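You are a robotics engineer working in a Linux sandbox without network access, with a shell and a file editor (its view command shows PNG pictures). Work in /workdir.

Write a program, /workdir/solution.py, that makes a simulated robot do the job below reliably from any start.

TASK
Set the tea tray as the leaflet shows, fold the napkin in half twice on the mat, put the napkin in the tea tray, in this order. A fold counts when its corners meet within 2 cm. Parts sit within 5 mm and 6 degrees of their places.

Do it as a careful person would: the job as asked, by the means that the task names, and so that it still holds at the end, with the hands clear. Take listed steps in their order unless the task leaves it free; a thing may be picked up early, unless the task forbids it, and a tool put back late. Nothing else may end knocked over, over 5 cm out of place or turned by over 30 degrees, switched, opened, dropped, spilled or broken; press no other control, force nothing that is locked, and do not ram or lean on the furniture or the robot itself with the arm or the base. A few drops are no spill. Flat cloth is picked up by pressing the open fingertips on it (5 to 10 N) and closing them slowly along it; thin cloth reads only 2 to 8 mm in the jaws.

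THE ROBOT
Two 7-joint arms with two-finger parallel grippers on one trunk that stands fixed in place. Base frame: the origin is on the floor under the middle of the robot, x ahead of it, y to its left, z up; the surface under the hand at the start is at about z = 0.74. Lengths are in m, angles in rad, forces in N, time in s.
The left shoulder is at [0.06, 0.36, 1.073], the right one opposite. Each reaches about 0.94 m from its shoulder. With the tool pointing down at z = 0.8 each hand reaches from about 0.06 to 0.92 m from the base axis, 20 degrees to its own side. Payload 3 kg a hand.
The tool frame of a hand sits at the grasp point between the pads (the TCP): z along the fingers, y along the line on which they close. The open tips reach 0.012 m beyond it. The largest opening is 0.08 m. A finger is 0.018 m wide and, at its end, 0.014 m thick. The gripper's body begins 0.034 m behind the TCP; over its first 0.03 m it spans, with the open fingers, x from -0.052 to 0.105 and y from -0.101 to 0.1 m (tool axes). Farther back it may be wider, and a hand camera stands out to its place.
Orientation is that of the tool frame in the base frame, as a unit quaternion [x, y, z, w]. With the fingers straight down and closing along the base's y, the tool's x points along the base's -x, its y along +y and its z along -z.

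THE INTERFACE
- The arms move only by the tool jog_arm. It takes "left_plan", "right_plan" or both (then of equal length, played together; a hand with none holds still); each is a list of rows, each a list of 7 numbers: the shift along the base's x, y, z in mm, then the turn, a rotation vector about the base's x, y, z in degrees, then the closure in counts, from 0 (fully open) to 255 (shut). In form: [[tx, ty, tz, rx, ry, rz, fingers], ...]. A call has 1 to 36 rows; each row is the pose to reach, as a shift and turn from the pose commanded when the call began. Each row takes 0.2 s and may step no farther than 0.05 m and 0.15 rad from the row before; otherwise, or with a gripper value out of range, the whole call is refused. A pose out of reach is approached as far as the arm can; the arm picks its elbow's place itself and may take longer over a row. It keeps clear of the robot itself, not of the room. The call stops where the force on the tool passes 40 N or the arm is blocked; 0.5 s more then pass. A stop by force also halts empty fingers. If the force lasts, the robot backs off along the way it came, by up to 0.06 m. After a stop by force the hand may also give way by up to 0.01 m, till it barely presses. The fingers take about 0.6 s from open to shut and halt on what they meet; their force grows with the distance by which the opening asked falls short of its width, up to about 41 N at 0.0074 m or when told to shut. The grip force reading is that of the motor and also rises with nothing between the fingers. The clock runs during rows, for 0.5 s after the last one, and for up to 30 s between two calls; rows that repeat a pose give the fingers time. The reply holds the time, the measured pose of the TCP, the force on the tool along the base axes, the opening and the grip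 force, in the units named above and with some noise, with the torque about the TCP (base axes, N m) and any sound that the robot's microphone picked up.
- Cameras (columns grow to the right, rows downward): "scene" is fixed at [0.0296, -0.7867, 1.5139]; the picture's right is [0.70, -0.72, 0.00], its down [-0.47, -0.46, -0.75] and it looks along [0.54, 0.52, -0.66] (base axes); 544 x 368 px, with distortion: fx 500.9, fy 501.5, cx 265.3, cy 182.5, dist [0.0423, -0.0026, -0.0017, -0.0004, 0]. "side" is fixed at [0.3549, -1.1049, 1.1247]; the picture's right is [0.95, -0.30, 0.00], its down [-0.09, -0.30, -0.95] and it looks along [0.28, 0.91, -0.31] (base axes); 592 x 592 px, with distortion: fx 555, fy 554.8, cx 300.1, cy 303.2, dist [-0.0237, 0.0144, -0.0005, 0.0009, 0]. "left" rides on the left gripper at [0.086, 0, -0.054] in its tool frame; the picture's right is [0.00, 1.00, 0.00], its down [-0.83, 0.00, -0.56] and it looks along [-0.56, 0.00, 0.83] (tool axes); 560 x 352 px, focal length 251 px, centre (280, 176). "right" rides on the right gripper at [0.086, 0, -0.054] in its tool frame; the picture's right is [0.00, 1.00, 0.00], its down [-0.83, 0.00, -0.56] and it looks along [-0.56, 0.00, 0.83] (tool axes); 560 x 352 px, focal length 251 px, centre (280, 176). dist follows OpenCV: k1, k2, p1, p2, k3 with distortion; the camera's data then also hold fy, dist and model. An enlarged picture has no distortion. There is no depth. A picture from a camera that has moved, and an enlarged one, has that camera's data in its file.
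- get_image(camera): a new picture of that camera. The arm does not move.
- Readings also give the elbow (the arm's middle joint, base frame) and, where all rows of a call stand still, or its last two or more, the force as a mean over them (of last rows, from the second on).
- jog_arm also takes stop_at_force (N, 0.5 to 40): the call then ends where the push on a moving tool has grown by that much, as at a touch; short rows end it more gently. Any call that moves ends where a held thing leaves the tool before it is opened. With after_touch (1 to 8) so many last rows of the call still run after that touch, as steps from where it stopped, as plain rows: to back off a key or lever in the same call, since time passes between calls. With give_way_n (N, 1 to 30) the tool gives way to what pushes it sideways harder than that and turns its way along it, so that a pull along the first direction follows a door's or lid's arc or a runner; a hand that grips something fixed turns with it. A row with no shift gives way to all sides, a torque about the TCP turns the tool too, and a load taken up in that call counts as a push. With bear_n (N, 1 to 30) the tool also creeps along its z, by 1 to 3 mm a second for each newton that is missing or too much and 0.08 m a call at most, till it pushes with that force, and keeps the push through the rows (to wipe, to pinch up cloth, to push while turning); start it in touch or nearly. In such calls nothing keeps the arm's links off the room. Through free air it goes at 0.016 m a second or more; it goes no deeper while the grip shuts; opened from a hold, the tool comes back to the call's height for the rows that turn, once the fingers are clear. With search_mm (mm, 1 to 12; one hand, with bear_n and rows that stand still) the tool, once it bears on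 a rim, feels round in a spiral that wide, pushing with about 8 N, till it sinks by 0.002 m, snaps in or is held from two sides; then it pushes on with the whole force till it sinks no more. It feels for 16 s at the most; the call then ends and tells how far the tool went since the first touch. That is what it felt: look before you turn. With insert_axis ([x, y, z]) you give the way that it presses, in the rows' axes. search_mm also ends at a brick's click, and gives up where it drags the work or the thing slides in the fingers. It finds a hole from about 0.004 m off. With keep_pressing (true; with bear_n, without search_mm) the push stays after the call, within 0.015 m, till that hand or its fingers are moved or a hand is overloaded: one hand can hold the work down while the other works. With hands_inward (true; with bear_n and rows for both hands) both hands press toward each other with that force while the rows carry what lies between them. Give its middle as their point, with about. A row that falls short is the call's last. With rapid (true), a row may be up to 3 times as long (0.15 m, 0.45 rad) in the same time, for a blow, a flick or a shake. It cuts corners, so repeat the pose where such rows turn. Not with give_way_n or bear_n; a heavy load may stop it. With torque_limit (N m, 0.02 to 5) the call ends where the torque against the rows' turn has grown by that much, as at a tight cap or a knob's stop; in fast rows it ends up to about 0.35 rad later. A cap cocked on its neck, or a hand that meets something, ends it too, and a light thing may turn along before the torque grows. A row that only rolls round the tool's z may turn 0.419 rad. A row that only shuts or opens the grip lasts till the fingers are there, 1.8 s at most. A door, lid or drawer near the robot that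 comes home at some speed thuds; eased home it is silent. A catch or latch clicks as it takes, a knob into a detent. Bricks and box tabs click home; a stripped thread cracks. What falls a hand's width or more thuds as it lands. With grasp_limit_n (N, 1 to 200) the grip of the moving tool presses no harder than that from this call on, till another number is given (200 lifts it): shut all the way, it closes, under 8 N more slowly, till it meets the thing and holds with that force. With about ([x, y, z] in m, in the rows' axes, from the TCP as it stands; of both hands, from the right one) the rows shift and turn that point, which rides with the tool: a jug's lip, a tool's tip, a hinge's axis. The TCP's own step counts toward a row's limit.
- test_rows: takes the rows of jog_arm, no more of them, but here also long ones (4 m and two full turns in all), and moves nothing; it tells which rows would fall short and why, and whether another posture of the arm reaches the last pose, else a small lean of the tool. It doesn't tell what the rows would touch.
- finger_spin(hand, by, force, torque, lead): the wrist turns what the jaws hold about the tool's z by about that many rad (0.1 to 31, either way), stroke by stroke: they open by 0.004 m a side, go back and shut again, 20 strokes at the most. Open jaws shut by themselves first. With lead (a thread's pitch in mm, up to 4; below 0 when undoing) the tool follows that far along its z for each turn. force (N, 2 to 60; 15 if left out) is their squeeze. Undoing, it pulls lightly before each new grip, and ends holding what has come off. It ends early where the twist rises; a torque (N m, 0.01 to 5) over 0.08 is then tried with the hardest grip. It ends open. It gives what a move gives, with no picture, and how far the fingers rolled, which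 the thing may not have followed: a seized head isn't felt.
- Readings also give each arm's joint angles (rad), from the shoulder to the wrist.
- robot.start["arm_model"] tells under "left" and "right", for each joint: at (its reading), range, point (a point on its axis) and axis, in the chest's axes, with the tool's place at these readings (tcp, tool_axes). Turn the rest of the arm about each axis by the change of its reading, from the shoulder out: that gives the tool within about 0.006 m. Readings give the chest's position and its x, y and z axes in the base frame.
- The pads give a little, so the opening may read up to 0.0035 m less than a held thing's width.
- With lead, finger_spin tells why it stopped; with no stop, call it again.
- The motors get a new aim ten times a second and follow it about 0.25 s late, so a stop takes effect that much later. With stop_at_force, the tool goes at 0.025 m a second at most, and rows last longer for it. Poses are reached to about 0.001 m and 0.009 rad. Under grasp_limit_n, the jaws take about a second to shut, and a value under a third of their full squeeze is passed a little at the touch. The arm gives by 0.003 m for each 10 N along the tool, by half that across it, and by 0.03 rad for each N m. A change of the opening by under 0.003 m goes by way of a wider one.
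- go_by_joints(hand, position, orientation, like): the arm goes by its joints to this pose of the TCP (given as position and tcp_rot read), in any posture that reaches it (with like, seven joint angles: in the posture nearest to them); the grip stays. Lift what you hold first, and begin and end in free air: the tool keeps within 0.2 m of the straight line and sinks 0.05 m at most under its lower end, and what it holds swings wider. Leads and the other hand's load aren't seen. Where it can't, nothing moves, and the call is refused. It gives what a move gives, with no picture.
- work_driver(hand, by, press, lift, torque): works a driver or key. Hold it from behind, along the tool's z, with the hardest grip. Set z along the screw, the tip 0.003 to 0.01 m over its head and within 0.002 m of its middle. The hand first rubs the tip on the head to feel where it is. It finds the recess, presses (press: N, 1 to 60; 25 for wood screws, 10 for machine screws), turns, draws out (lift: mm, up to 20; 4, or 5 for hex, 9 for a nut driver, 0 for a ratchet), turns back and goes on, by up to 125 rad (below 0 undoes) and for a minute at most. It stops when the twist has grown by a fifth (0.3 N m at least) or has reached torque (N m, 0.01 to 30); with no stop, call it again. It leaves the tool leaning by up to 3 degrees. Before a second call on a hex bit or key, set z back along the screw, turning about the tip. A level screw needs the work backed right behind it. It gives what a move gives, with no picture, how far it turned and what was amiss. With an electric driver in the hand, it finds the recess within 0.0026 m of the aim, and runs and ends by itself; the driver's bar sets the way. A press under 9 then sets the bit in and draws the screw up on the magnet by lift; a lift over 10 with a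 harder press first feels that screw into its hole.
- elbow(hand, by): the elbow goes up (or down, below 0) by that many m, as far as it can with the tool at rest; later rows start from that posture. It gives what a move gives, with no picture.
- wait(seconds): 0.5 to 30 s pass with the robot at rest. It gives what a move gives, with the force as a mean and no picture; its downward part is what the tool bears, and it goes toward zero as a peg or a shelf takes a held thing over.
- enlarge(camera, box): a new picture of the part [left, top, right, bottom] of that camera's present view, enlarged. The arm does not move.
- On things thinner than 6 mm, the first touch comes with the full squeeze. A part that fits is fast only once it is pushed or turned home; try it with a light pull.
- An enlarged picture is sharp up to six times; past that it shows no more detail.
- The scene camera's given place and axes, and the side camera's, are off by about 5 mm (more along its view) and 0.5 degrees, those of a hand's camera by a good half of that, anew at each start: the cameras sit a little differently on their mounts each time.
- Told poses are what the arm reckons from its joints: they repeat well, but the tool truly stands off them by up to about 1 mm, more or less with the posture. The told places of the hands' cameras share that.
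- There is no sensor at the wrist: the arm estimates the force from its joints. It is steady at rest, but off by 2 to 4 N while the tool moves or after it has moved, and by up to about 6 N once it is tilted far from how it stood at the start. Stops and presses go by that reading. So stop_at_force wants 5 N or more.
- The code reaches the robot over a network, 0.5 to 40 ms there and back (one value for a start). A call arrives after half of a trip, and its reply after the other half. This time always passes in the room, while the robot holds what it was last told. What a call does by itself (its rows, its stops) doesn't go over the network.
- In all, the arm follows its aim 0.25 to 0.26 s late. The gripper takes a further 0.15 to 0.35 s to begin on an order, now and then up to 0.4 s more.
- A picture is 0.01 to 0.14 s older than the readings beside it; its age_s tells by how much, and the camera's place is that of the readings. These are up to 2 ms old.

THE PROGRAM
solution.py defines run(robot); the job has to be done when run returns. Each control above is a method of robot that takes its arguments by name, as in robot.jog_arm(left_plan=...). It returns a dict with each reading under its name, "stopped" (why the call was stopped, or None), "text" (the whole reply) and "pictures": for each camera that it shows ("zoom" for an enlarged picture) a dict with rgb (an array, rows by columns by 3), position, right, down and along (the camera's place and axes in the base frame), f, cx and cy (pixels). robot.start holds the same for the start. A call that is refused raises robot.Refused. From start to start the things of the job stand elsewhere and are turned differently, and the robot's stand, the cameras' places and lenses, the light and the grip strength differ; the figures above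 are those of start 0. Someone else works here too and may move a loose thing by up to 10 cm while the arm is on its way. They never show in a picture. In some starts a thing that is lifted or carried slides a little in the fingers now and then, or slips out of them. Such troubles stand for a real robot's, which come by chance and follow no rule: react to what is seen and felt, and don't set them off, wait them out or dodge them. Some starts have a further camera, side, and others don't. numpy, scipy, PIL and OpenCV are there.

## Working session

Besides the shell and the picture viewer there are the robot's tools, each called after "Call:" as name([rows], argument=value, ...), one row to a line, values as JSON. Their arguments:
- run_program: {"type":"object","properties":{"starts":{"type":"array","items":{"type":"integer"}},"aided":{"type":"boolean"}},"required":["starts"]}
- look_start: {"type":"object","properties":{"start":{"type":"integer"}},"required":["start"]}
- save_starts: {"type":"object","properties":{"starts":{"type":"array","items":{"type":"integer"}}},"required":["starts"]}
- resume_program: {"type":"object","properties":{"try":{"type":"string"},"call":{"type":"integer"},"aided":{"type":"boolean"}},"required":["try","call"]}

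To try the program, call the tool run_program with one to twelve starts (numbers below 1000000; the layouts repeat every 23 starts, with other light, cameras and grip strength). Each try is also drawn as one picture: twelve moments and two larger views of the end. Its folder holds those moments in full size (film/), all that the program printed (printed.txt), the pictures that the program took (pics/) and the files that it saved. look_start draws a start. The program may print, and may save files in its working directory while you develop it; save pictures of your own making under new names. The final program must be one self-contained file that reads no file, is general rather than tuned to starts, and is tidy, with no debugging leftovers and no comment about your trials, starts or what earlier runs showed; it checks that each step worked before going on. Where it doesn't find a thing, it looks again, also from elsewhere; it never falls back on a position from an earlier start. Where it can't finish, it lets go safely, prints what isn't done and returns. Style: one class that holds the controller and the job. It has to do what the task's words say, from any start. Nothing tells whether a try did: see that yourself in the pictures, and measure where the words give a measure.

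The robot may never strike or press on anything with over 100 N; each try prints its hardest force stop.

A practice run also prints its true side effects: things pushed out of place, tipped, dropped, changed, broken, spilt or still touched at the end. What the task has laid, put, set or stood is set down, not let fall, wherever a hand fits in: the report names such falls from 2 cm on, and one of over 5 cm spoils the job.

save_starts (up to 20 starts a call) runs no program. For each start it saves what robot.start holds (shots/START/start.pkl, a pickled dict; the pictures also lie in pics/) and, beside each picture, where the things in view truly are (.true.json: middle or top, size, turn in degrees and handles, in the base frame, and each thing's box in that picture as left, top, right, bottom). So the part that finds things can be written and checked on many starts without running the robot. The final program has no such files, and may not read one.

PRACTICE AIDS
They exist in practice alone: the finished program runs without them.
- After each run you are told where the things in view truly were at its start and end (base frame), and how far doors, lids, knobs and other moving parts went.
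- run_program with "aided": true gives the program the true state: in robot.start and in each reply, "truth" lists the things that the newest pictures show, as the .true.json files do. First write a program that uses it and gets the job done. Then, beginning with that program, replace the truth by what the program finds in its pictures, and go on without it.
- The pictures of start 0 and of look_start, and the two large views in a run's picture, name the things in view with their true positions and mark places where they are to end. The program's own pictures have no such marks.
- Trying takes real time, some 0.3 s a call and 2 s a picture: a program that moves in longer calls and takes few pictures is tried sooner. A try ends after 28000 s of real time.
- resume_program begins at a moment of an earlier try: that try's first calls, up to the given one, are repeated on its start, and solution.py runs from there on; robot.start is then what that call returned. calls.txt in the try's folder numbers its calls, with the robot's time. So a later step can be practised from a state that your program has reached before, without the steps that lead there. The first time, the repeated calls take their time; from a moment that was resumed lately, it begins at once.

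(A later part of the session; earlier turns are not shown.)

View /workdir/dev/a.png

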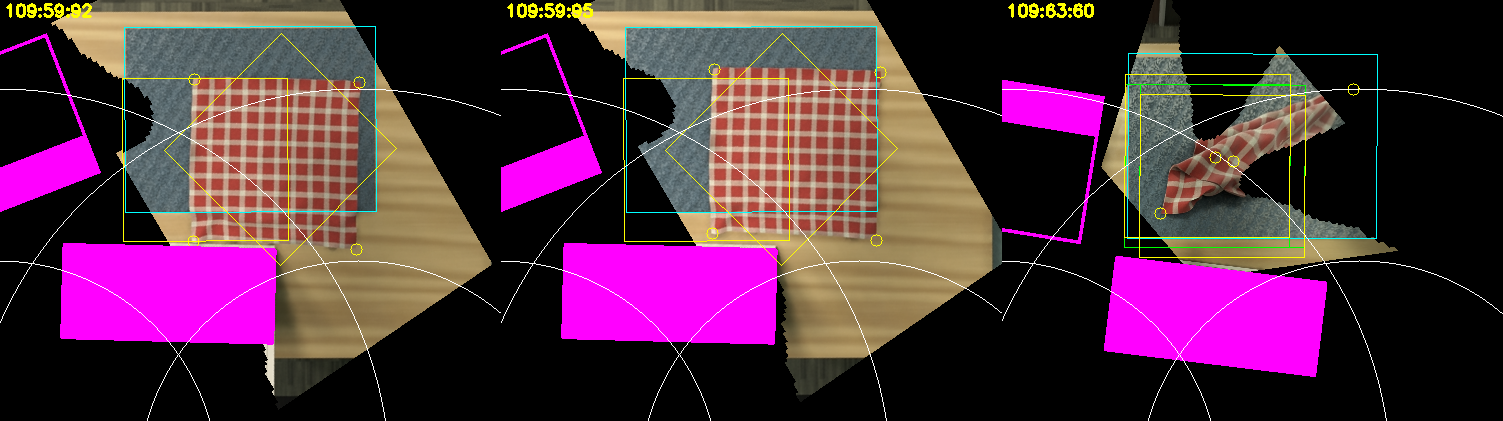

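```bash
cd /workdir && cat dev/x7.py && cat dev/build.sh && wc -l src/* && cat src/8_run.py
```

```text
_c5=TeaTrayJob.call
def _c6(s,control,**k):
    if s.now['time']>CAP and control=='enlarge': raise RuntimeError('cap')
    return _c5(s,control,**k)
TeaTrayJob.call=_c6
CAP=1300
#!/bin/bash
cd /workdir; cat src/[0-8]*.py > dev/clean.py; cat dev/clean.py dev/tail.py "$@" > solution.py; python3 -c "import runpy;runpy.run_path(\"solution.py\")"; wc -l dev/clean.py
   160 src/1_head.py
   246 src/2_motion.py
   127 src/3_see.py
   284 src/4_survey.py
   239 src/5_tins.py
   190 src/6_cloth_see.py
   214 src/7_cloth.py
   222 src/7_fold.py
   339 src/8_run.py
  2021 total
    # ---------------------------------------------------------------- spreading the napkin out

    def halve(self):
        """Works the napkin open till it lies flat, and makes the first fold; returns that fold or None."""
        strokes, treated, last, tried = 0, [], None, 0
        while self.now["time"] < PATIENCE:
            cloth = self.look_at_napkin()
            share, tucked = cloth["area"] / NAPKIN ** 2, tried < 30 and self.tucked(cloth, 0.85 - 0.003 * tried)
            edges = self.middles(cloth) if not tucked and share > max(0.995 - 0.005 * tried, 0.93) else []
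            if edges:
                plan, fold = self.fold_first(cloth, edges)
                if fold:
                    return fold
                if plan or self.recentre(cloth):
                    continue
            if share > 0.7 and strokes < (8 if share > 0.93 else 4 if last == "square" or share > 0.86 else 2):
                strokes, tried = strokes + 1, tried + 1
                if self.smooth(cloth, treated) or self.recentre(cloth):
                    continue
            if last in ("triangle", "sheet") and self.part_layers(cloth):
                last = None
                continue
            strokes, treated, last = 0, [], self.open_out(cloth, last)
        return None

    def open_out(self, cloth, last=None):
        """Makes the most promising lay that is in reach; returns its name."""
        return next((name for name, choices in self.ways_to_open(cloth, last) if self.lay(name, cloth, choices)), None)

    def tucked(self, cloth, clear):
        """Tells whether a tip doesn't look like a corner of the plaid or, ending a short side, not clearly so."""
        quad = self.quad(cloth)
        tips = np.array([corner["tip"] for corner in quad])
        sides = np.minimum(*(length(tips - np.roll(tips, step, 0)) for step in (1, -1)))
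        return any(corner["score"] < (clear if side < NAPKIN - 0.007 else 0.66) for corner, side in zip(quad, sides))

    @staticmethod
    def far_end(cloth, way):
        """The middle of the napkin's farthest end in that direction."""
        depths = cloth["inside"] @ way
        end = cloth["inside"][depths > depths.max() - 0.005].mean(0)
        return end + (depths.max() - end @ way) * way

    def smooth(self, cloth, treated):
        """Pulls the worse diagonal long from both ends, and lays over what stands up at them.

        One that has been `treated` before is dragged by its better end, which rolls out a flap that lies under the other.
        """
        def line(tip, out, pull):
            if tip["score"] > 0.85:
                return tip["at"] + 0.022 * tip["inward"] + vec(0, 0, 0, pull)[:, None] * out
            return self.far_end(cloth, out) + vec(-0.045, 0.012, -0.03, pull - 0.03)[:, None] * out

        quad = self.quad(cloth)
        good, bad = min((sorted(quad[first::2], key=lambda tip: -tip["score"]) for first in (0, 1)),
                        key=lambda ends: length(ends[0]["at"] - ends[1]["at"]) + 0.08 * ends[1]["score"])
        way, blunt = normed(good["at"] - bad["at"]), bad["score"] < 0.78
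        short = max(0.467 - np.ptp(cloth["inside"] @ way) - 0.012 * blunt, 0)
        turn = sum(abs(way @ before) > 0.7 for before in treated) % 3
        treated.append(way)
        if blunt and turn and short < 0.035 and self.unhook(cloth, way, turn == 1):
            return True
        stretches = [[line(good, way, share * short + 0.005), line(bad, -way, (1 - share) * short + 0.005)]
                     for share in ((0, 0.5, 1) if blunt else (0.5, 0, 1))] + [[line(bad, -way, short + 0.008)]]
        start, pull = good["at"] + 0.022 * good["inward"], np.clip(2 * short + 0.025, 0.05, 0.1)
        drags = [[(start, start + share * pull * unit(heading(way) + swing))] for share in (1, 0.6) for swing in (0, 35, -35)]
        return any(map(self.stroke, drags + stretches if blunt and turn == 2 else stretches + drags))

    def unhook(self, cloth, way, may_leave):
        """Draws a corner that is bent under like a hook off the mat or, if it lies there, back on: the mat's edge pulls it open.

        The way leads from that corner across the napkin. Tells whether a stroke was made.
        """
        hook, normals = self.far_end(cloth, -way), unit(self.mat[2] + vec(0, 90, 180, 270))
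        beyond = normals @ (hook - self.mat[:2]) - np.tile(self.mat_half, 2)
        edge, options = beyond.argmax(), []
        if beyond[edge] > 0.018:
            for share, (swing, span) in itertools.product((1, 0.75, 0.5), ((0, 0.41), (40, 0.29), (-40, 0.29))):
                along = unit(heading(way) + swing)
                start, slant = hook + share * span * along, -along @ normals[edge]
                if slant > 0.45:
                    options.append((0.2 * (1 - share) - 0.05 * slant, start, (beyond[edge] + 0.03) / slant * along))
        elif may_leave:
            for edge, blend in itertools.product(np.flatnonzero(normals @ way < -0.3), (0.6, 0, -0.4)):
                along = normed(normals[edge] - blend * way)
                shift = (0.04 - beyond[edge]) / (along @ normals[edge]) * along
                brushed = max(0.01 - self.room(at_height(self.napkin + shift, CLOTH_Z + 0.01)).min(), 0)
                options.append((length(shift) + 4 * brushed + 0.04 * abs(blend - 0.6), hook + 0.035 * way, shift))
        return any(self.stroke([(start, start + shift)]) for _, start, shift in sorted(options, key=lambda option: option[0]))

    def recentre(self, cloth):
        """Drags a napkin that lies open to the place where the hands work on it best."""
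        site = self.sites("sheet")[0][0]
        starts = np.array([tip["at"] + 0.03 * tip["inward"] for tip in self.quad(cloth)])
        arms = starts - starts.mean(0)
        ends = self.footprint("sheet", site).mean(0) + arms @ axes(wrap(site[2] + 45 - heading(arms[0] - arms[2]), 0, 90))
        lines = sorted(zip(starts, ends), key=lambda line: (line[0] - line[1]) @ (line[0] - starts.mean(0)))
        return length(ends - starts).max() > 0.025 and (self.stroke(lines[:2]) or self.stroke(lines[:1]))

    def triangle(self, cloth):
        """The two ends of the outline's longest span and the point farthest from it, each with the way into the cloth."""
        inside = cloth["inside"]
        hull = cv2.convexHull(inside.astype(np.float32))[:, 0].astype(float)
        spans = length(hull[:, None] - hull)
        ends = hull[list(np.unravel_index(spans.argmax(), spans.shape))]
        heights = abs((hull - ends[0]) @ unit(heading(ends[1] - ends[0]) + 90))
        tips = [dict(at=tip, inward=normed(inside[length(inside - tip) < 0.05].mean(0) - tip)) for tip in (*ends, hull[heights.argmax()])]
        return tips, spans.max() > 0.378, heights.max() > 0.17

    def part_layers(self, cloth):
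        """Where the napkin is doubled along a diagonal, draws the upper tip off the lower one."""
        (_, _, apex), long, high = self.triangle(cloth)
        start = apex["at"] + 0.055 * apex["inward"]
        return long and high and cloth["area"] < 0.6 * NAPKIN ** 2 and self.stroke([(start, start - 0.08 * apex["inward"])])

    def ways_to_open(self, cloth, last):
        """The lays that may open the napkin further, the most promising first, each with its choices of grips.

        The end of a rope that hung lowest is a corner, while the end by which it was held may be none.
        """
        def grip(tip):
            inward = normed(tip["edges"].sum(0)) if "edges" in tip else tip["inward"]
            return vec(*(tip["at"] + CORNER_DEPTH * inward), heading(inward))

        corners = [dict(corner, cost=4 * (0.9 - corner["score"])) for corner in cloth["corners"] if corner["score"] > 0.68]
        pairs, roped = [], last == "rope"
        for mixed, plain in itertools.permutations(corners, 2):
            differ = mixed["begins"] != plain["begins"]
            if np.ptp(mixed["begins"]) > 0 and differ.sum() == 1 and length(mixed["at"] - plain["at"]) < NAPKIN + 0.02:
                pairs.append((mixed["cost"] + plain["cost"], (mixed, plain) if differ[1] else (plain, mixed)))
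        tips, long, high = self.triangle(cloth)
        if long:
            ends = np.array([tip["at"] for tip in tips[:2]])
            sides = [corner for corner in corners if corner["score"] > 0.85 * roped
                     and 0.12 < min(length(corner["at"] - ends)) and max(length(corner["at"] - ends)) < NAPKIN + 0.02]
            for side, end in itertools.product(sides or [dict(tips[2], cost=0.6)] * int(high and not roped), tips[:2]):
                bulk_on_right = (end["at"] - side["at"]) @ unit(grip(side)[2] + 90) > 0
                pairs.append((side["cost"] + 0.4, (side, end) if bulk_on_right else (end, side)))
        if cloth["area"] > 0.55 * NAPKIN ** 2:
            quad, pairs, choices = self.quad(cloth), [], []
            for index in range(4):
                before, a, b, after = (quad[index - back] for back in (3, 2, 1, 0))
                cost = 4 * (0.9 - max(a["score"], b["score"])) + 1.5 * (0.9 - min(a["score"], b["score"])) + 12 * abs(0.32 - length(a["at"] - b["at"]))
                along = normed(b["at"] - a["at"])
                sides = normed(after["at"] - b["at"]), normed(before["at"] - a["at"])
                pairs.append((cost, (b, a)))
                choices.append((cost, np.array([[*(tip["at"] + 0.024 * side - 0.045 * sign * along), heading(side) + 90 * sign]
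                                                for tip, side, sign in zip((b, a), sides, (1, -1))])))
            if cloth["area"] > 0.66 * NAPKIN ** 2:
                yield "square", choices
        yield "sheet", [(cost, np.array([grip(tip) for tip in pair])) for cost, pair in sorted(pairs, key=lambda pair: pair[0])[:4]]
        if long:
            yield "triangle", [(0, np.array([grip(tip) for tip in pair])) for pair in (tips[:2], tips[1::-1])]
        costs = vec(*(tip.get("cost", 1.5) for tip in corners + tips))
        if roped:
            hung = length(np.array([tip["at"] for tip in corners + tips]) - self.left_at)
            costs = 0.3 * costs + np.minimum(25 * (hung.max() - hung), 3.5)
        yield "rope", [(cost, grip(tip)[None]) for cost, tip in zip(costs, corners + tips)]
        inner = cloth["inside"][np.argsort(length(cloth["inside"] - vec(0.55, self.mat[1])))[len(cloth["inside"]) // 20]]
        yield "rope", [(0, vec(*inner, yaw)[None]) for yaw in (0, 60, 120)]

    # ---------------------------------------------------------------- folding the napkin

    def fold_first(self, cloth, edges):
        """Lifts the flat napkin by the middles of two opposite edges and lays it down doubled; returns plan and fold."""
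        options = [option for a, b, begins in edges for option in ((a, b, self.next_corner(begins, 2)), (b, a, begins))]
        choices = [(cost, np.array([placed(left, (0.002, inset, 90)), placed(right, (-0.002, inset, 90))]))
                   for cost, inset in ((0, 0.022), (1.5, 0.044)) for left, right, _ in options]
        plan = self.lay("first", cloth, choices)
        if not plan or not plan["done"]:
            return plan, None
        begins = next(option[2] for option, (_, grips) in zip(2 * options, choices) if grips is plan["grips"])
        return plan, dict(facing=plan["site"][2], begins=begins, long=NAPKIN)

    def trim(self, fold):
        """Pulls the top layer of the doubled napkin till it lies flat, fits and lets the lower edge show; tells if it made a stroke."""
        def line(end, inside, inset, *pull):
            start = fold["tops"][end] + vec(inside, inset * (end - 1)) @ frame
            return start, start + vec(*pull) @ frame

        frame, shown, aside = axes(fold["facing"]), -fold["gaps"][:, 0], fold["gaps"][1, 1]
        worse, slack = 0 if shown[0] > shown[2] else 2, NAPKIN + 0.007 - length(fold["tops"][0] - fold["tops"][2])
        if shown[::2].min() > 0.014 and self.stroke([line(end, 0.024, 0.024, 0.006 - shown[end], aside) for end in (0, 2)]):
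            return True
        if abs(aside) > 0.007:
            end = 0 if aside > 0 else 2
            lines = [line(end, 0.024, 0.024, min(0.004 - shown[end], 0), aside)]
        elif slack > 0.006:
            lines = [line(end, 0.024, 0.024, 0, (1 - end) * (slack / 2 + 0.002)) for end in (0, 2)]
        elif shown[worse] > 0.012:
            lines = [line(worse, 0.024, 0.024, 0.006 - shown[worse], 0)]
        elif fold["widths"].max() > 0.012:
            lines = [line(2 * fold["widths"].argmax(), 0.1, 0.024, fold["widths"].max() + 0.003, 0)]
        elif shown[1] > 0.013:
            lines = [line(1, 0.024, 0, 0.009 - shown[1], 0)]
        elif shown[1] < 0.005:
            lines = [line(end, 0.11, 0.085, 0.011 - (shown[end] + shown[1]) / 2, 0) for end in (0, 2)]
        else:
            return False
        return self.stroke(lines) or (len(lines) == 2 and sum(self.stroke([one]) for one in lines) > 0)

    def quarter(self, fold):
        """Lifts the doubled napkin by the middles of its fold and of its open edge and lays it down; tells whether it did."""
        for attempt in range(14):
            if not self.read_fold(self.look_at_napkin(), fold) or abs(fold["widths"]).max() > 0.07:
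                return False
            if attempt % 7 < 6 and self.trim(fold):
                continue
            if max(fold["widths"].max(), -fold["gaps"][:, 0].min()) > 0.018:
                return False
            cloth, facing = fold["cloth"], fold["facing"]
            begins, frame = self.next_corner(fold["begins"], -1), axes(facing)
            _, far = self.fit_plaid(cloth, vec(*(fold["tops"][1] + NAPKIN / 2 * frame[0]), facing - 90), begins,
                                    (-0.033, 0.033), (-0.06, -0.024), 0.009)
            near = fold["tops"][1] + vec(0.02, fold["gaps"][1, 1] / 2) @ frame
            grips = np.array([[*(self.border(cloth, far[:2] - 0.04 * frame[0], facing) - 0.013 * frame[0]), facing + 180],
                              [*(self.border(cloth, near, facing + 180) + 0.009 * frame[0]), facing]])
            plan = self.lay("second", cloth, [(0, grips + vec(*(0.001 * frame[1]), 0))])
            if not plan:
                return False
            if plan["done"]:
                fold.update(facing=plan["site"][2], begins=begins, long=NAPKIN / 2)
                return True
        return False

    def corner_spread(self, fold):
        """How far apart the four corners lie: from the layers that show, and from how much longer or wider the top one is."""
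        frame, top, (shown, right) = axes(fold["facing"]), fold["tops"][2], fold["gaps"][2]
        wider = 2 * (self.border(fold["cloth"], top + vec(0.03, 0.125) @ frame, fold["facing"] + 90) - top) @ frame[1] - NAPKIN
        return np.hypot(max(fold["widths"][1], 0) - min(shown, 0), max(0.7 * (wider - 0.005), 0) - min(right, 0))

    def meets(self, fold, within):
        """Looks at the twice folded napkin; tells whether its corners meet within that distance, or None if it has lost its shape."""
        if not self.read_fold(self.look_at_napkin(toward=fold["facing"] + 225), fold) or self.corner_spread(fold) > 0.06:
            return None
        return self.corner_spread(fold) < within and fold["scores"][1] > 0.7

    def even(self, fold):
        """Works on the twice folded napkin on the mat till its four corners meet; tells whether they do.

        A stroke draws a top layer that falls short over those that show, and a drag by the closed corner lines the layers up.
        """
        for attempt in range(5):
            meets = self.meets(fold, (0.014, 0.016, 0.018, 0.018, 0.018)[attempt])
            if meets is not False or attempt == 4:
                return bool(meets)
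            (shown, right), frame, middle = fold["gaps"][2], axes(fold["facing"]), self.napkin.mean(0)
            pull = vec(max(shown, fold["widths"][1] - 0.004) * (shown < -0.008), (right + 0.003) * (right < -0.012)).clip(None, 0)
            start = fold["tops"][2] + vec(0.024, 0.024) @ frame
            if length(pull) < 0.006 or self.ground(middle) != MAT_Z or not self.stroke([(start, start + pull @ frame)]):
                turns = fold["facing"] + np.arange(-105, 196, 30)
                ends = np.r_[at_height(middle + 0.19 * unit(turns), turns), at_height(self.mat[:2] + 0.08 * unit(turns), turns)]
                self.drag(fold, ends, self.mat, self.mat_half)

    def drag(self, fold, ends, area, half):
        """Draws the folded napkin by its closed corner to one of the ends, within that area, and notes how it then faces."""
        hand, inside, way = self.tray_hand, fold["cloth"]["inside"], fold["facing"] + 45
        depths = (inside @ unit(way)).max() - inside @ unit(way)
        grip = vec(*(inside[depths < 0.012].mean(0) - (DRAG_DEPTH - 0.008) * unit(way)), way)
        plan = self.carry_out("drag", fold["cloth"], self.plan_drag(grip, ends, area, half))
        if plan:
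            place = plan["site"] if plan["done"] else vec(*self.aim[hand][:2], way + self.aim[hand][3] - plan["ways"][hand][0][3])
            self.napkin, fold["facing"] = placed(place, DRAG_OUTLINE)[:, :2], place[2] - 45

    def stow(self, fold):
        """Draws the folded napkin over the rim and slides it to the middle of its place; tells whether it lies in the tray."""
        turns, beyond = np.outer((-1, 1), (35, 50, 65, 90, 115, 130, 145)).ravel(), np.inf
        for _ in range(6):
            self.look_at_tray()
            place, middle = placed(self.tray, (*COMPARTMENT, 0)), self.napkin.mean(0)
            twist = wrap(place[2] - fold["facing"], 0, 90)
            start = middle + 0.02 * normed(place[:2] - middle)
            if beyond > 0.05 or not self.stroke([(start, place[:2] + (start - middle) @ axes(twist))], twist):
                if beyond < 0.02:
                    break
                self.drag(fold, placed(place, at_height(0.088 * unit(turns), turns)), place, COMPARTMENT_HALF)
            else:
                fold["facing"] += twist / 2
            if self.meets(fold, 1) is None:
                return False
            corners = fold["tops"][2] + NAPKIN / 2 * vec((0, 0), (0, 1), (1, 0), (1, 1)) @ axes(fold["facing"])
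            beyond = (abs((corners - place[:2]) @ axes(place[2]).T) - COMPARTMENT_HALF).max()
            if beyond < -0.002:
                break
        return beyond < 0.02

    def reopen(self, fold):
        """Draws the top layer's open corners off the others and lifts the napkin by them."""
        if not self.read_fold(self.look_at_napkin(), fold):
            return
        ends, pull = ([0, 2], (-0.08, 0)) if fold["long"] == NAPKIN else ([2], (-0.07, 0.06))
        frame = axes(fold["facing"])
        starts = [fold["tops"][end] + vec(0.024, 0.024 * (end - 1)) @ frame for end in ends]
        lines = [(start, start + pull @ frame) for start in starts]
        if self.stroke(lines) or sum(self.stroke([line]) for line in lines):
            cloth, peeled = self.look_at_napkin(), fold["tops"][ends] + pull @ frame
            self.open_out(dict(cloth, corners=[corner for corner in cloth["corners"] if length(corner["at"] - peeled).min() < 0.05]))

    def place_napkin(self):
        """Folds the napkin twice and lays it in the tray; a fold that doesn't hold is evened or else opened and made anew."""
        while fold := self.halve():
            for _ in range(3 * self.quarter(fold)):
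                last_go = self.now["time"] > PATIENCE - 600
                if not (self.even(fold) or last_go) or not self.stow(fold):
                    break
                if self.corner_spread(fold) < 0.018 and fold["scores"][1] > 0.7:
                    return
                if last_go:
                    raise RuntimeError("it lies in the tray, but its corners do not meet")
            self.reopen(fold)
        raise RuntimeError("the napkin could not be spread out and folded in time")

    # ---------------------------------------------------------------- the job

    def clear_hands(self):
        """Sets down whatever the hands still hold, opens them and takes them out of the way."""
        for hand in HANDS:
            if self.width(hand) > 0.001 and self.aim[hand][6] == 0:
                self.touch(hand, PINCH_Z)
                self.set_fingers({hand: 1000 * self.width(hand) + 14})
                self.load[hand] = None
        self.rise([hand for hand in HANDS if self.aim[hand][2] < 0.9] or HANDS[:1], 0.08)
        if self.wall is not None:
            self.travel({hand: self.rest(hand) for hand in HANDS})

    def run(self):
        steps = [("find the things", self.survey), ("set the tray", self.set_tray),
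                 ("fold the napkin twice and lay it in the tray", self.place_napkin), ("check the tray", self.set_tray)]
        try:
            while steps:
                steps[0][1]()
                del steps[0]
        except Exception as trouble:
            print(f"Not done: {', '.join(name for name, _ in steps)} ({trouble}).")
        self.clear_hands()


def run(robot):
    TeaTrayJob(robot).run()
```

```bash
cd /workdir && cat src/1_head.py src/7_cloth.py
```

```text
"""Sets the tea tray, folds the napkin in half twice on the mat and lays it in the tray.

A pose is [x, y, z, yaw, lean x, lean y, opening] in metres, degrees and millimetres. The yaw points
away from the hand's camera, the fingers close across it, and the lean is the way they point.
Colours are log ratios (red/green, blue/green, brightness) measured against the table's wood.
"""
import contextlib
import itertools

import cv2
import numpy as np
from scipy import ndimage, optimize, signal
from scipy.spatial.transform import Rotation

HANDS = ("left", "right")
SIDE = {"left": 1, "right": -1}
OTHER = {"left": "right", "right": "left"}
UP = np.array([0.0, 0.0, 1.0])
FELL_SHORT = "the arm fell short"
PATIENCE = 2400.0

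SHOULDER = {hand: np.array([0.06, 0.36 * SIDE[hand], 1.073]) for hand in HANDS}
UPPER_ARM, FOREARM, TOOL_LENGTH, WRIST_OFFSET = 0.3266, 0.3928, 0.207, 0.088
CAMERA_PLACE = np.array([0.086, 0.0, -0.054])
CAMERA_AXES = np.array([[0, 1, 0], [-0.826, 0, -0.563], [-0.563, 0, 0.826]]).T
# Balls (x, y, z, radius) in tool axes that stand for one shut finger and for the rest of the hand.
FINGER_BALLS = np.array([[0, 0.007, 0.003, 0.010], [0, 0.014, -0.010, 0.012],
                         [0, 0.024, -0.022, 0.015], [0, 0.038, -0.038, 0.018]])
HAND_BALLS = np.array([[0, y, -0.066, 0.032] for y in (-0.07, -0.035, 0, 0.035, 0.07)]
                      + [[-0.03, 0, -0.056, 0.022], [0.082, 0, -0.059, 0.025], [0.05, 0, -0.075, 0.03],
                         [0, 0, -0.13, 0.06], [0, 0, -0.19, 0.055], [0, 0, -0.245, 0.05]])
FINGERS = 2 * len(FINGER_BALLS)

TABLE_Z, MAT_Z, TRAY_FLOOR_Z, POCKET_RIM_Z, TRAY_RIM_Z = 0.740, 0.743, 0.746, 0.760, 0.762
LEAFLET_TOP_Z, LEAFLET_DEPTH, LEAFLET_SLOPE = 1.005, 0.195, np.radians(29)
MAT_HALF, TRAY_HALF = np.array([0.185, 0.25]), np.array([0.15, 0.14])
COMPARTMENT, COMPARTMENT_HALF = np.array([-0.038, 0.0]), np.array([0.105, 0.133])
NAPKIN, PLAID, CLOTH_Z, CELL = 0.33, 0.033, 0.745, 0.0015
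MAT_COLOUR, PAPER_COLOUR = np.array([-0.28, 0.38]), np.array([-0.12, 0.22])
# The parts in the leaflet's order: radius, height and the pocket's place in the tray.
PARTS = {"tea caddy": (0.0275, 0.073, (0.107, 0.0986)),
         "sugar tin": (0.0255, 0.055, (0.107, 0.0335)),
         "milk powder tin": (0.0235, 0.051, (0.107, -0.0304)),
         "enamel cup": (0.0295, 0.062, (0.107, -0.0968))}
PART_COLOURS = dict(zip(PARTS, np.array([[-0.9, -0.1], [0.08, -1.4], [-0.12, 0.22], [1.1, 0.05]])))

# The ways to lift the napkin and lay it down, each in a frame whose x is the way that it is drawn.
# holds: y and yaw of the hands; way: their x and height; covers: the cloth's x range and half width;
# then: the next way, with its grips (x, y, yaw); depths: how far inside the edge the fingertips bear;
# sweep: the fingers close across the edge, toward the inner one; layers: how many each hand has to take.
PINCH_Z, TILTS = 0.758, (0, 11, 22, -12, -24, -32)
LAY = dict(opening=44, sweep=False, tilts=(TILTS, TILTS), flips=(0, 180), exact=True, press=False, leave=0.0, speed=0.08,
           force=7, layers=(1, 1), thick=0.0045, widen=-0.001, depths=None)
ROUGH = dict(LAY, opening=46, exact=False, speed=0.15, thick=0.02, widen=1.0)
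LAYS = {
    "rope": dict(ROUGH, holds=((0, 180),), way=((-0.42, 1.18), (-0.33, 1.07), (-0.04, 0.79), (0, 0.77)),
                 covers=(-0.41, 0.05, 0.07), then=("triangle", (0, 0, 180), (-0.35, 0, 0))),
    "triangle": dict(ROUGH, holds=((0.163, -90), (-0.163, 90)), way=((-0.27, 1.01), (-0.2, 0.94), (0, 0.77)),
                     covers=(-0.22, 0.01, 0.21), then=("sheet", (-0.22, 0, 0), (0, 0.163, -90))),
    "sheet": dict(ROUGH, holds=((0.112, -135), (-0.112, 135)), way=((-0.33, 1.07), (-0.215, 0.99), (0, 0.77)),
                  press=True, covers=(-0.28, 0.045, 0.165), then=("first", (-0.115, 0.143, -90), (-0.115, -0.143, 90))),
    "square": dict(ROUGH, holds=((0.117, -90), (-0.117, 90)), way=((-0.35, 1.08), (-0.235, 1.0), (0, 0.77)),
                   press=True, opening=40, widen=0.006, covers=(-0.3, 0.025, 0.165), speed=0.12,
                   then=("first", (-0.14, 0.143, -90), (-0.14, -0.143, 90))),
    "first": dict(LAY, holds=((0.142, -90), (-0.142, 90)), way=((-0.215, 0.95), (-0.19, 0.915), (-0.115, 0.86), (0, 0.765)),
                  widen=0.003, covers=(-0.16, 0.01, 0.165), then=("second", (0, 0, 180), (-0.153, 0, 0))),
    "second": dict(LAY, holds=((0.079, -90), (-0.079, 90)), way=((-0.22, 0.93), (-0.17, 0.89), (-0.045, 0.785), (0, 0.77)),
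                   covers=(-0.16, 0.01, 0.085), then=("drag", (-0.024, 0.056, 135)), leave=0.045, speed=0.07, flips=(0,),
                   tilts=((12, 4, -4, -12, 20), (16, 21, 11, 8)), depths=(0.008, 0.0045), layers=(1, 2), thick=0.006),
    "drag": dict(LAY, holds=((0, 90),), covers=(-0.15, 0, 0.06), opening=50, sweep=True, force=11, leave=0.036, speed=0.07, thick=0.008),
}
# A corner that is squeezed in the jaws keeps a crease, so the napkin is held this far in from it.
CORNER_DEPTH = 0.058
LEAST_WIDTH = {1: 0.0008, 2: 0.0024}
# The twice folded napkin is drawn by its closed corner: how far in it is held, the distance from there to the
# point about which it swings, and its outline about the grip.
DRAG_DEPTH, DRAG_PIVOT = 0.038, 0.125
DRAG_OUTLINE = np.array([[x, side * y, 0] for side in (-1, 1)
                         for x, y in ((0.033, 0), (-0.02, 0.058), (-0.079, 0.112), (-0.137, 0.058), (-0.195, 0))])


def vec(*values):
    return np.array(values, float)


def length(v):
    return np.linalg.norm(v, axis=-1)


def normed(v):
    return v / np.maximum(length(v), 1e-9)[..., None]


def unit(degrees):
    return np.stack([np.cos(np.radians(degrees)), np.sin(np.radians(degrees))], -1)


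def heading(v):
    return np.degrees(np.arctan2(v[..., 1], v[..., 0]))


def wrap(value, centre=0.0, period=360.0):
    return (value - centre + period / 2) % period - period / 2 + centre


def axes(degrees):
    """Rows: the direction at that angle and the one a quarter turn to its left."""
    return np.array([unit(degrees), unit(degrees + 90)])


def at_height(xy, z):
    xy = np.asarray(xy, float)
    return np.concatenate([xy[..., :2], np.broadcast_to(z, xy.shape[:-1])[..., None]], -1)


def pose(xy, z, yaw=0.0, lean=(0.0, 0.0), opening=80.0):
    """One pose, or an array of them where the arguments are arrays."""
    xy, lean = np.asarray(xy, float), np.asarray(lean, float)
    return np.stack(np.broadcast_arrays(xy[..., 0], xy[..., 1], z, yaw, lean[..., 0], lean[..., 1], opening), -1)


def shifted(poses, xy=(0.0, 0.0), z=0.0, opening=None):
    if opening is None:
        return poses + pose(xy, z, opening=0.0)
    return poses * (np.arange(7) < 6) + pose(xy, z, opening=opening)


def placed(frames, local):
    """Places (x, y, yaw) that are given in the frames (x, y, yaw), in the base frame."""
    frames, local = np.asarray(frames, float), np.asarray(local, float)
    xy = frames[..., :2] + local[..., :1] * unit(frames[..., 2]) + local[..., 1:2] * unit(frames[..., 2] + 90)
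    return at_height(xy, frames[..., 2] + local[..., 2])


def pick_along(values, index):
    """From the last axis but one of the values, the entries that the index names."""
    return np.take_along_axis(values, index[..., None, None], -2)[..., 0, :]


def grid(*ranges):
    """Every combination of the given values, as one flat array for each of them."""
    return [g.ravel() for g in np.meshgrid(*ranges, indexing="ij")]


class TeaTrayJob:
    """The controller of both arms and their cameras, and the job that they do."""

    def __init__(self, robot):
        self.robot = robot
        self.now = dict(robot.start)
        self.aim = {hand: pose((0, 0), 0) for hand in HANDS}
        self.load = {hand: None for hand in HANDS}
        self.mount = {hand: np.zeros(6) for hand in HANDS}
        self.wood = {}
        self.table = self.mat = self.mat_half = self.leaflet = self.tray = self.wall = self.tray_hand = None
        self.parts, self.best_sites, self.misses = {}, {}, []
        self.napkin, self.left_at = np.zeros((0, 2)), np.zeros(2)
        for hand in HANDS:
            self.aim[hand] = self.measured(hand)


    # ---------------------------------------------------------------- planning a lay

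    def assignments(self, name):
        """The ways to give the holds of a lay to the hands."""
        return [(self.tray_hand,)] if name == "drag" else list(itertools.permutations(HANDS, len(LAYS[name]["holds"])))

    @staticmethod
    def handy(hand, xy, yaw):
        """The yaw, taken round to where the wrist has its range at that place."""
        return wrap(yaw, heading(xy - SHOULDER[hand][:2]) - 45 * SIDE[hand])

    @staticmethod
    def crowding(room, wanted=0.015):
        return 20 * np.maximum(wanted - room, 0) + 200 * np.maximum(min(wanted, 0) - room, 0)

    def pinches(self, name, hold, hand, grips, wanted=0.015):
        """The poses, by flip and tilt, in which the hand can take the grips (x, y, yaw), and what each costs.

        Near its shoulder the arm is too stiff to bear gently on the mat.
        """
        lay, xy = LAYS[name], grips[..., None, None, :2]
        tilts, flips = vec(*lay["tilts"][hold]), vec(*lay["flips"])[:, None]
        yaw = self.handy(hand, xy, grips[..., None, None, 2] + flips)
        poses = pose(xy, PINCH_Z, yaw, tilts[:, None] * unit(yaw), lay["opening"])
        stiff = 12 * np.maximum(0.44 - length(xy - SHOULDER[hand][:2]), 0)
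        return poses, self.crowding(self.slack({hand: poses}), wanted) + stiff + 0.0002 * ((tilts - tilts[0]) ** 2 + flips)

    def footprint(self, name, sites):
        """Points of the napkin as it lies after the lay at these sites."""
        back, front, half = LAYS[name]["covers"]
        x, y = grid(np.linspace(back, front, 5), np.linspace(-half, half, 5))
        return placed(sites[..., None, :], np.c_[x, y, 0 * x])[..., :2]

    def sites(self, name):
        """The best frames (x, y, yaw) for a lay, with their costs: on the mat, clear of things, good for the next grips."""
        lay = LAYS[name]
        to_end = (-np.mean(lay["covers"][:2]), 0, 0)
        if name not in self.best_sites:
            x, y, yaw = grid(np.linspace(-0.12, 0.08, 11), np.linspace(-0.15, 0.15, 11), np.arange(0, 360, 15))
            sites = placed(placed(self.mat, np.c_[x, y, yaw]), to_end)
            cloth = self.footprint(name, sites)
            overhang = np.maximum((abs((cloth - self.mat[:2]) @ axes(self.mat[2]).T) - self.mat_half).max(-1) + 0.015, 0)
            off_table = np.maximum(self.table[0] - cloth, cloth - self.table[1]).max(-1)
            room = np.minimum(self.room(at_height(cloth, CLOTH_Z + 0.01)), -off_table).min(-1)
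            costs = ((6 if lay["exact"] else 2) * (overhang.max(-1) + 3 * overhang.mean(-1))
                     + 0.5 * self.crowding(room, 0.04) + 0.3 * np.hypot(x, y))
            best = self.varied(sites, costs, 1500)
            sites, costs = sites[best], costs[best] + self.strain(name, sites[best])
            best = self.varied(sites, costs, 600)
            sites, costs = sites[best], costs[best]
            costs += 1.5 * np.concatenate([self.ease(lay["then"][0], placed(some[:, None], lay["then"][1:]))
                                           for some in np.array_split(sites, 12)])
            if name == "second":
                costs += 0.3 * (1 - (unit(sites[:, 2] + 45) * normed(self.tray[:2] - sites[:, :2])).sum(1))
            if name == "first":
                for own in sites[:, 2] == np.unique(sites[:, 2])[:, None]:
                    plan = self.plan_lay("second", [(0, placed(sites[own][costs[own].argmin()], lay["then"][1:]))])
                    costs[own] += 0.6 * plan["cost"] if plan else 6
            best = self.varied(sites, costs, 200)
            costs = costs[best] - self.strain(name, sites[best])
            self.best_sites[name] = sites[best], costs - costs[0]
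        return self.best_sites[name]

    @staticmethod
    def varied(sites, costs, count):
        """Picks that many cheap sites, and among them some of every yaw that is not too dear."""
        better = ((sites[:, None, 2] == sites[:, 2]) & (costs < costs[:, None])).sum(1)
        return np.argsort(costs + 15 * better / count)[:count]

    def strain(self, name, sites):
        """What the hardest end of the lay's way costs the hands at each site."""
        lay, costs = LAYS[name], {}
        ends = vec(lay["way"][0], lay["way"][-1])
        for (hold, (aside, yaw)), hand in itertools.product(enumerate(lay["holds"]), HANDS):
            places = placed(sites[:, None, None], [(x, aside, yaw) for x in ends[:, 0]])
            yaws = self.handy(hand, places[..., :2], places[..., 2] + vec(*lay["flips"])[:, None])
            costs[hold, hand] = self.leaned(hand, pose(places, ends[:, 1], yaws), lay["tilts"][hold][:1])[1].max(-1).min(-1)
        return np.min([sum(costs[pair] for pair in enumerate(hands)) for hands in self.assignments(name)], 0)

    def ease(self, name, grips):
        """What it costs to take each of these sets of grips with room to spare."""
        return np.min([self.first_poses(name, hands, grips, 0.028)[1].min((-1, -2)) for hands in self.assignments(name)], 0)

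    def leaned(self, hand, poses, tilts, ahead=None):
        """The poses, each with the lean that suits it best, and what they cost; near the mat level tips are best."""
        along = [tilt * unit(poses[..., 3]) for tilt in tilts]
        outward = normed(poses[..., :2] - SHOULDER[hand][:2])
        leans = along + [along[0] + angle * outward for angle in (12, 22, 32, 44)]
        leans = np.stack(leans + ([] if ahead is None else [along[0] + angle * ahead for angle in (-12, 12, 22)]), -2)
        options = pose(poses[..., None, :2], poses[..., None, 2], poses[..., None, 3], leans, 0)
        uneven = abs((leans * unit(options[..., 3] + 90)).sum(-1)) * (options[..., 2] < 0.78)
        costs = self.crowding(self.slack({hand: options})) + 0.0001 * length(leans - along[0][..., None, :]) ** 2 + 0.02 * uneven
        return pick_along(options, costs.argmin(-1)), costs.min(-1)

    def plan_lay(self, name, choices):
        """The best of the choices (cost, grips) for a lay: its site and each hand's poses from the pinch on; or None."""
        lay, options, (sites, site_costs) = LAYS[name], [], self.sites(name)
        for (cost, grips), hands in itertools.product(choices, self.assignments(name)):
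            starts, start_costs = self.first_poses(name, hands, grips)
            if start_costs.min() > 1.2:
                continue
            cost += (0.5 if name == "second" else 3.5) * sum(length(grips[:, :2] - miss).min() < 0.025 for miss in self.misses)
            swing = wrap(sites[:, 2] - 90 - heading(grips[-1, :2] - grips[0, :2])) if len(hands) == 2 else 0 * site_costs
            totals, ways = (cost + site_costs + 2e-5 * swing ** 2)[:, None, None] + start_costs, []
            for hold, hand in enumerate(hands):
                aside, yaw = lay["holds"][hold]
                aside = np.sign(aside) * min(abs(aside), length(grips[0, :2] - grips[-1, :2]) / 2 + lay["widen"])
                places = placed(sites[:, None], [(x, aside, yaw) for x, _ in lay["way"]])[:, None]
                twist = wrap(sites[:, 2] + yaw - grips[hold, 2] - swing)
                first = starts[hand][:, 0, 3] if hold == 0 else starts[hand][0, :, 3]
                yaws = (first + (swing + twist)[:, None])[..., None]
                if len(hands) == 1:
                    yaws = self.handy(hand, places[..., -1:, :2], yaws)
                way, costs = self.leaned(hand, pose(places, vec(*lay["way"])[:, 1], yaws), lay["tilts"][hold])
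                if lay["leave"]:
                    left_at = shifted(way[..., -1, :], lay["leave"] * unit(sites[:, None, 2]), opening=46)
                    costs[..., -1] += self.crowding(self.slack({hand: left_at}), 0.004)
                totals = totals + np.expand_dims(costs.max(-1), 2 - hold)
                ways.append(way)
            if len(hands) == 2:
                room = self.slack(dict(zip(hands, (ways[0][:, :, None], ways[1][:, None]))))
                totals += self.crowding(room.min(-1), 0.008)
            else:
                totals -= 0.4 * SIDE[hands[0]] * (sites[:, 1, None, None] + grips[0, 1])
            for site, *flips in np.transpose(np.unravel_index(np.argsort(totals, None)[:8], totals.shape)):
                options.append((totals[(site, *flips)], sites[site], grips,
                                {hand: [starts[hand][tuple(flips)], *ways[hold][site, flips[hold]]] for hold, hand in enumerate(hands)}))
        plans = []
        for cost, site, grips, ways in sorted(options, key=lambda option: option[0])[:16]:
            ways = self.lifted(name, ways)
            rows = self.rows({hand: way[0] for hand, way in ways.items()}, ways, 0.1, 30)
            idle = {OTHER[hand]: self.aside(OTHER[hand], own) for hand, own in rows.items() if len(rows) == 1}
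            cost += self.crowding(self.slack({**rows, **idle}).min(), 0.005)
            plans.append(dict(cost=cost, site=site, grips=grips, ways=ways, idle=idle, done=False))
        return min((plan for plan in plans if plan["cost"] < 7), key=lambda plan: plan["cost"], default=None)

    def first_poses(self, name, hands, grips, wanted=0.015):
        """The best poses for taking the grips, and their costs, by the flip of the first hand and of the second."""
        poses, costs = {}, 0
        for hold, hand in enumerate(hands):
            own, own_costs = self.pinches(name, hold, hand, grips[..., hold, :], wanted)
            others = (-3, -1) if hold == 0 else (-4, -2)
            poses[hand] = np.expand_dims(own, (others[0] - 1, others[1] - 1))
            costs = costs + np.expand_dims(own_costs, others)
        shape = (*costs.shape[:-2], -1)
        together = self.crowding(self.between(*(self.arm(hand, own) for hand, own in poses.items())), 0.004) if len(hands) == 2 else 0
        poses = {hand: np.broadcast_to(own, (*costs.shape, 7)).reshape(*shape, 7) for hand, own in poses.items()}
        costs = (costs + together).reshape(shape)
        return {hand: pick_along(own, costs.argmin(-1)) for hand, own in poses.items()}, costs.min(-1)

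    def lifted(self, name, ways):
        """The ways with the poses that lead from the pinch up to where the napkin hangs, turning about the hands' middle."""
        ends = np.array([way[:2] for way in ways.values()])
        middles, spans = ends[..., :2].mean(0), ends[0, :, :2] - ends[-1, :, :2]
        swing = wrap(heading(spans[1]) - heading(spans[0]))
        shares = vec(0, 0, 0.2, 0.4, 0.6, 0.8)
        heights = vec(0.2, 0.9, 1, 1, 1, 1) if LAYS[name]["exact"] else vec(0.1, 0.4, 0.7, 0.9, 1, 1)
        line = np.interp(shares, (0, 1), length(spans))[:, None] * unit(heading(spans[0]) + shares * swing)
        result = {}
        for hold, (hand, way) in enumerate(ways.items()):
            xy = middles[0] + shares[:, None] * (middles[1] - middles[0]) + (0.5 - hold) * line
            poses = pose(xy, way[0][2] + heights * (way[1][2] - way[0][2]), way[0][3] + shares * (way[1][3] - way[0][3]))
            result[hand] = np.array([way[0], *self.leaned(hand, poses, [way[0][4:6] @ unit(way[0][3])])[0], *way[1:]])
        return result

    def trails(self, grip, ends, area, half):
        """The curves (x, y, heading) on which the folded napkin is best drawn from the grip to one of the ends, and their costs.

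        It has to swing clear of things, is not to be pushed, and is to come to lie within `half` of the frame `area`.
        """
        end, leave, arrive, out, back = grid(range(len(ends)), (-80, -40, 0, 40, 80), (-60, -30, 0, 30, 60), (0.15, 0.35, 0.6), (0.2, 0.4, 0.6, 0.85))
        ends, span = ends[end], length(ends[end, :2] - grip[:2])
        controls = np.stack(np.broadcast_arrays(grip[:2], grip[:2] + (out * span)[:, None] * unit(grip[2] + leave),
                                                ends[:, :2] - (back * span)[:, None] * unit(ends[:, 2] + arrive), ends[:, :2]), 1)
        share, power = np.linspace(0, 1, 25)[:, None], np.arange(4)
        trails = at_height(vec(1, 3, 3, 1) * share ** power * (1 - share) ** power[::-1] @ controls, grip[2])
        for before, now in zip(trails.transpose(1, 0, 2), trails.transpose(1, 0, 2)[1:]):
            now[:, 2] = wrap(heading(now[:, :2] - before[:, :2] + DRAG_PIVOT * unit(before[:, 2])), before[:, 2])
        steps = np.diff(trails[..., :2], axis=1)
        pushed = np.maximum(0.2 * length(steps) - (steps * unit(trails[:, 1:, 2])).sum(-1), 0).sum(1)
        cloth = placed(trails[:, ::2, None], DRAG_OUTLINE)[..., :2]
        brushed = np.maximum(0.015 - self.room(at_height(cloth, 0.775), ["tray"]), 0)
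        off_table = np.maximum(np.maximum(self.table[0] - cloth, cloth - self.table[1]).max(-1), 0)
        overhang = np.maximum((abs((cloth[:, -1] - area[:2]) @ axes(area[2]).T) - half).max(-1) + vec(0, 0, 0, 0, 0.018)[[*range(5)] * 2], 0)
        far = np.maximum(length(trails[..., :2] - SHOULDER[self.tray_hand][:2]).max(1) - 0.8, 0)
        costs = (length(steps).sum(1) + 25 * pushed + 4 * (brushed + 0.5 * off_table).sum((1, 2)) + 30 * overhang.max(1) + 15 * far
                 + 0.002 * abs(np.diff(trails[..., 2])).sum(1))
        best = np.argsort(costs)[:160]
        return trails[best], costs[best]

    def plan_drag(self, grip, ends, area, half):
        """The best of the trails that the arm can follow, as the plan of a lay; or None."""
        hand, (trails, costs) = self.tray_hand, self.trails(grip, ends, area, half)
        starts, start_costs = self.first_poses("drag", [hand], grip[None] + vec(0, 0, 90))
        to_go = np.cumsum(length(np.diff(trails[:, ::-1, :2], axis=1, prepend=trails[:, -1:, :2])), 1)[:, ::-1]
        heights = np.minimum(np.interp(self.room(at_height(trails, 0.79), ["tray"]), (0.03, 0.07), (0.865, 0.815)),
                             np.interp(to_go, (0, 0.05, 0.1, 0.16), (0.778, 0.8, 0.82, 0.87)))
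        wanted = starts[hand][:, 0, 3, None, None] + trails[..., 2] - grip[2]
        middle = heading(trails[..., :2] - SHOULDER[hand][:2]) - 45 * SIDE[hand]
        yaws = np.clip(wanted, middle - 146, middle + 146)
        ways, way_costs = self.leaned(hand, pose(trails, heights, yaws)[:, :, 2::2], (0,), unit(trails[:, 2::2, 2]))
        left_at = shifted(ways[:, :, -1], LAYS["drag"]["leave"] * unit(trails[:, -1, 2]), opening=46)
        totals = (start_costs[:, :1] + costs + way_costs.max(-1) + 2 * way_costs.mean(-1)
                  + 0.0006 * abs(wanted - yaws).max(-1) ** 2 + self.crowding(self.slack({hand: left_at}), 0.002))
        plans = []
        for flip, index in np.transpose(np.unravel_index(np.argsort(totals, None)[:6], totals.shape)):
            start = starts[hand][flip, 0]
            way = {hand: np.array([start, shifted(start, z=0.03, opening=0), *ways[flip, index]])}
            rows = self.rows({hand: start}, way, 0.1, 30)
            idle = {OTHER[hand]: self.aside(OTHER[hand], rows[hand])}
            cost = totals[flip, index] + self.crowding(self.slack({**rows, **idle}).min(), 0.0)
            plans.append(dict(cost=cost, site=trails[index, -1], grips=grip[None] + vec(0, 0, 90), ways=way, idle=idle, done=False))
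        return min((plan for plan in plans if plan["cost"] < 14), key=lambda plan: plan["cost"], default=None)
```

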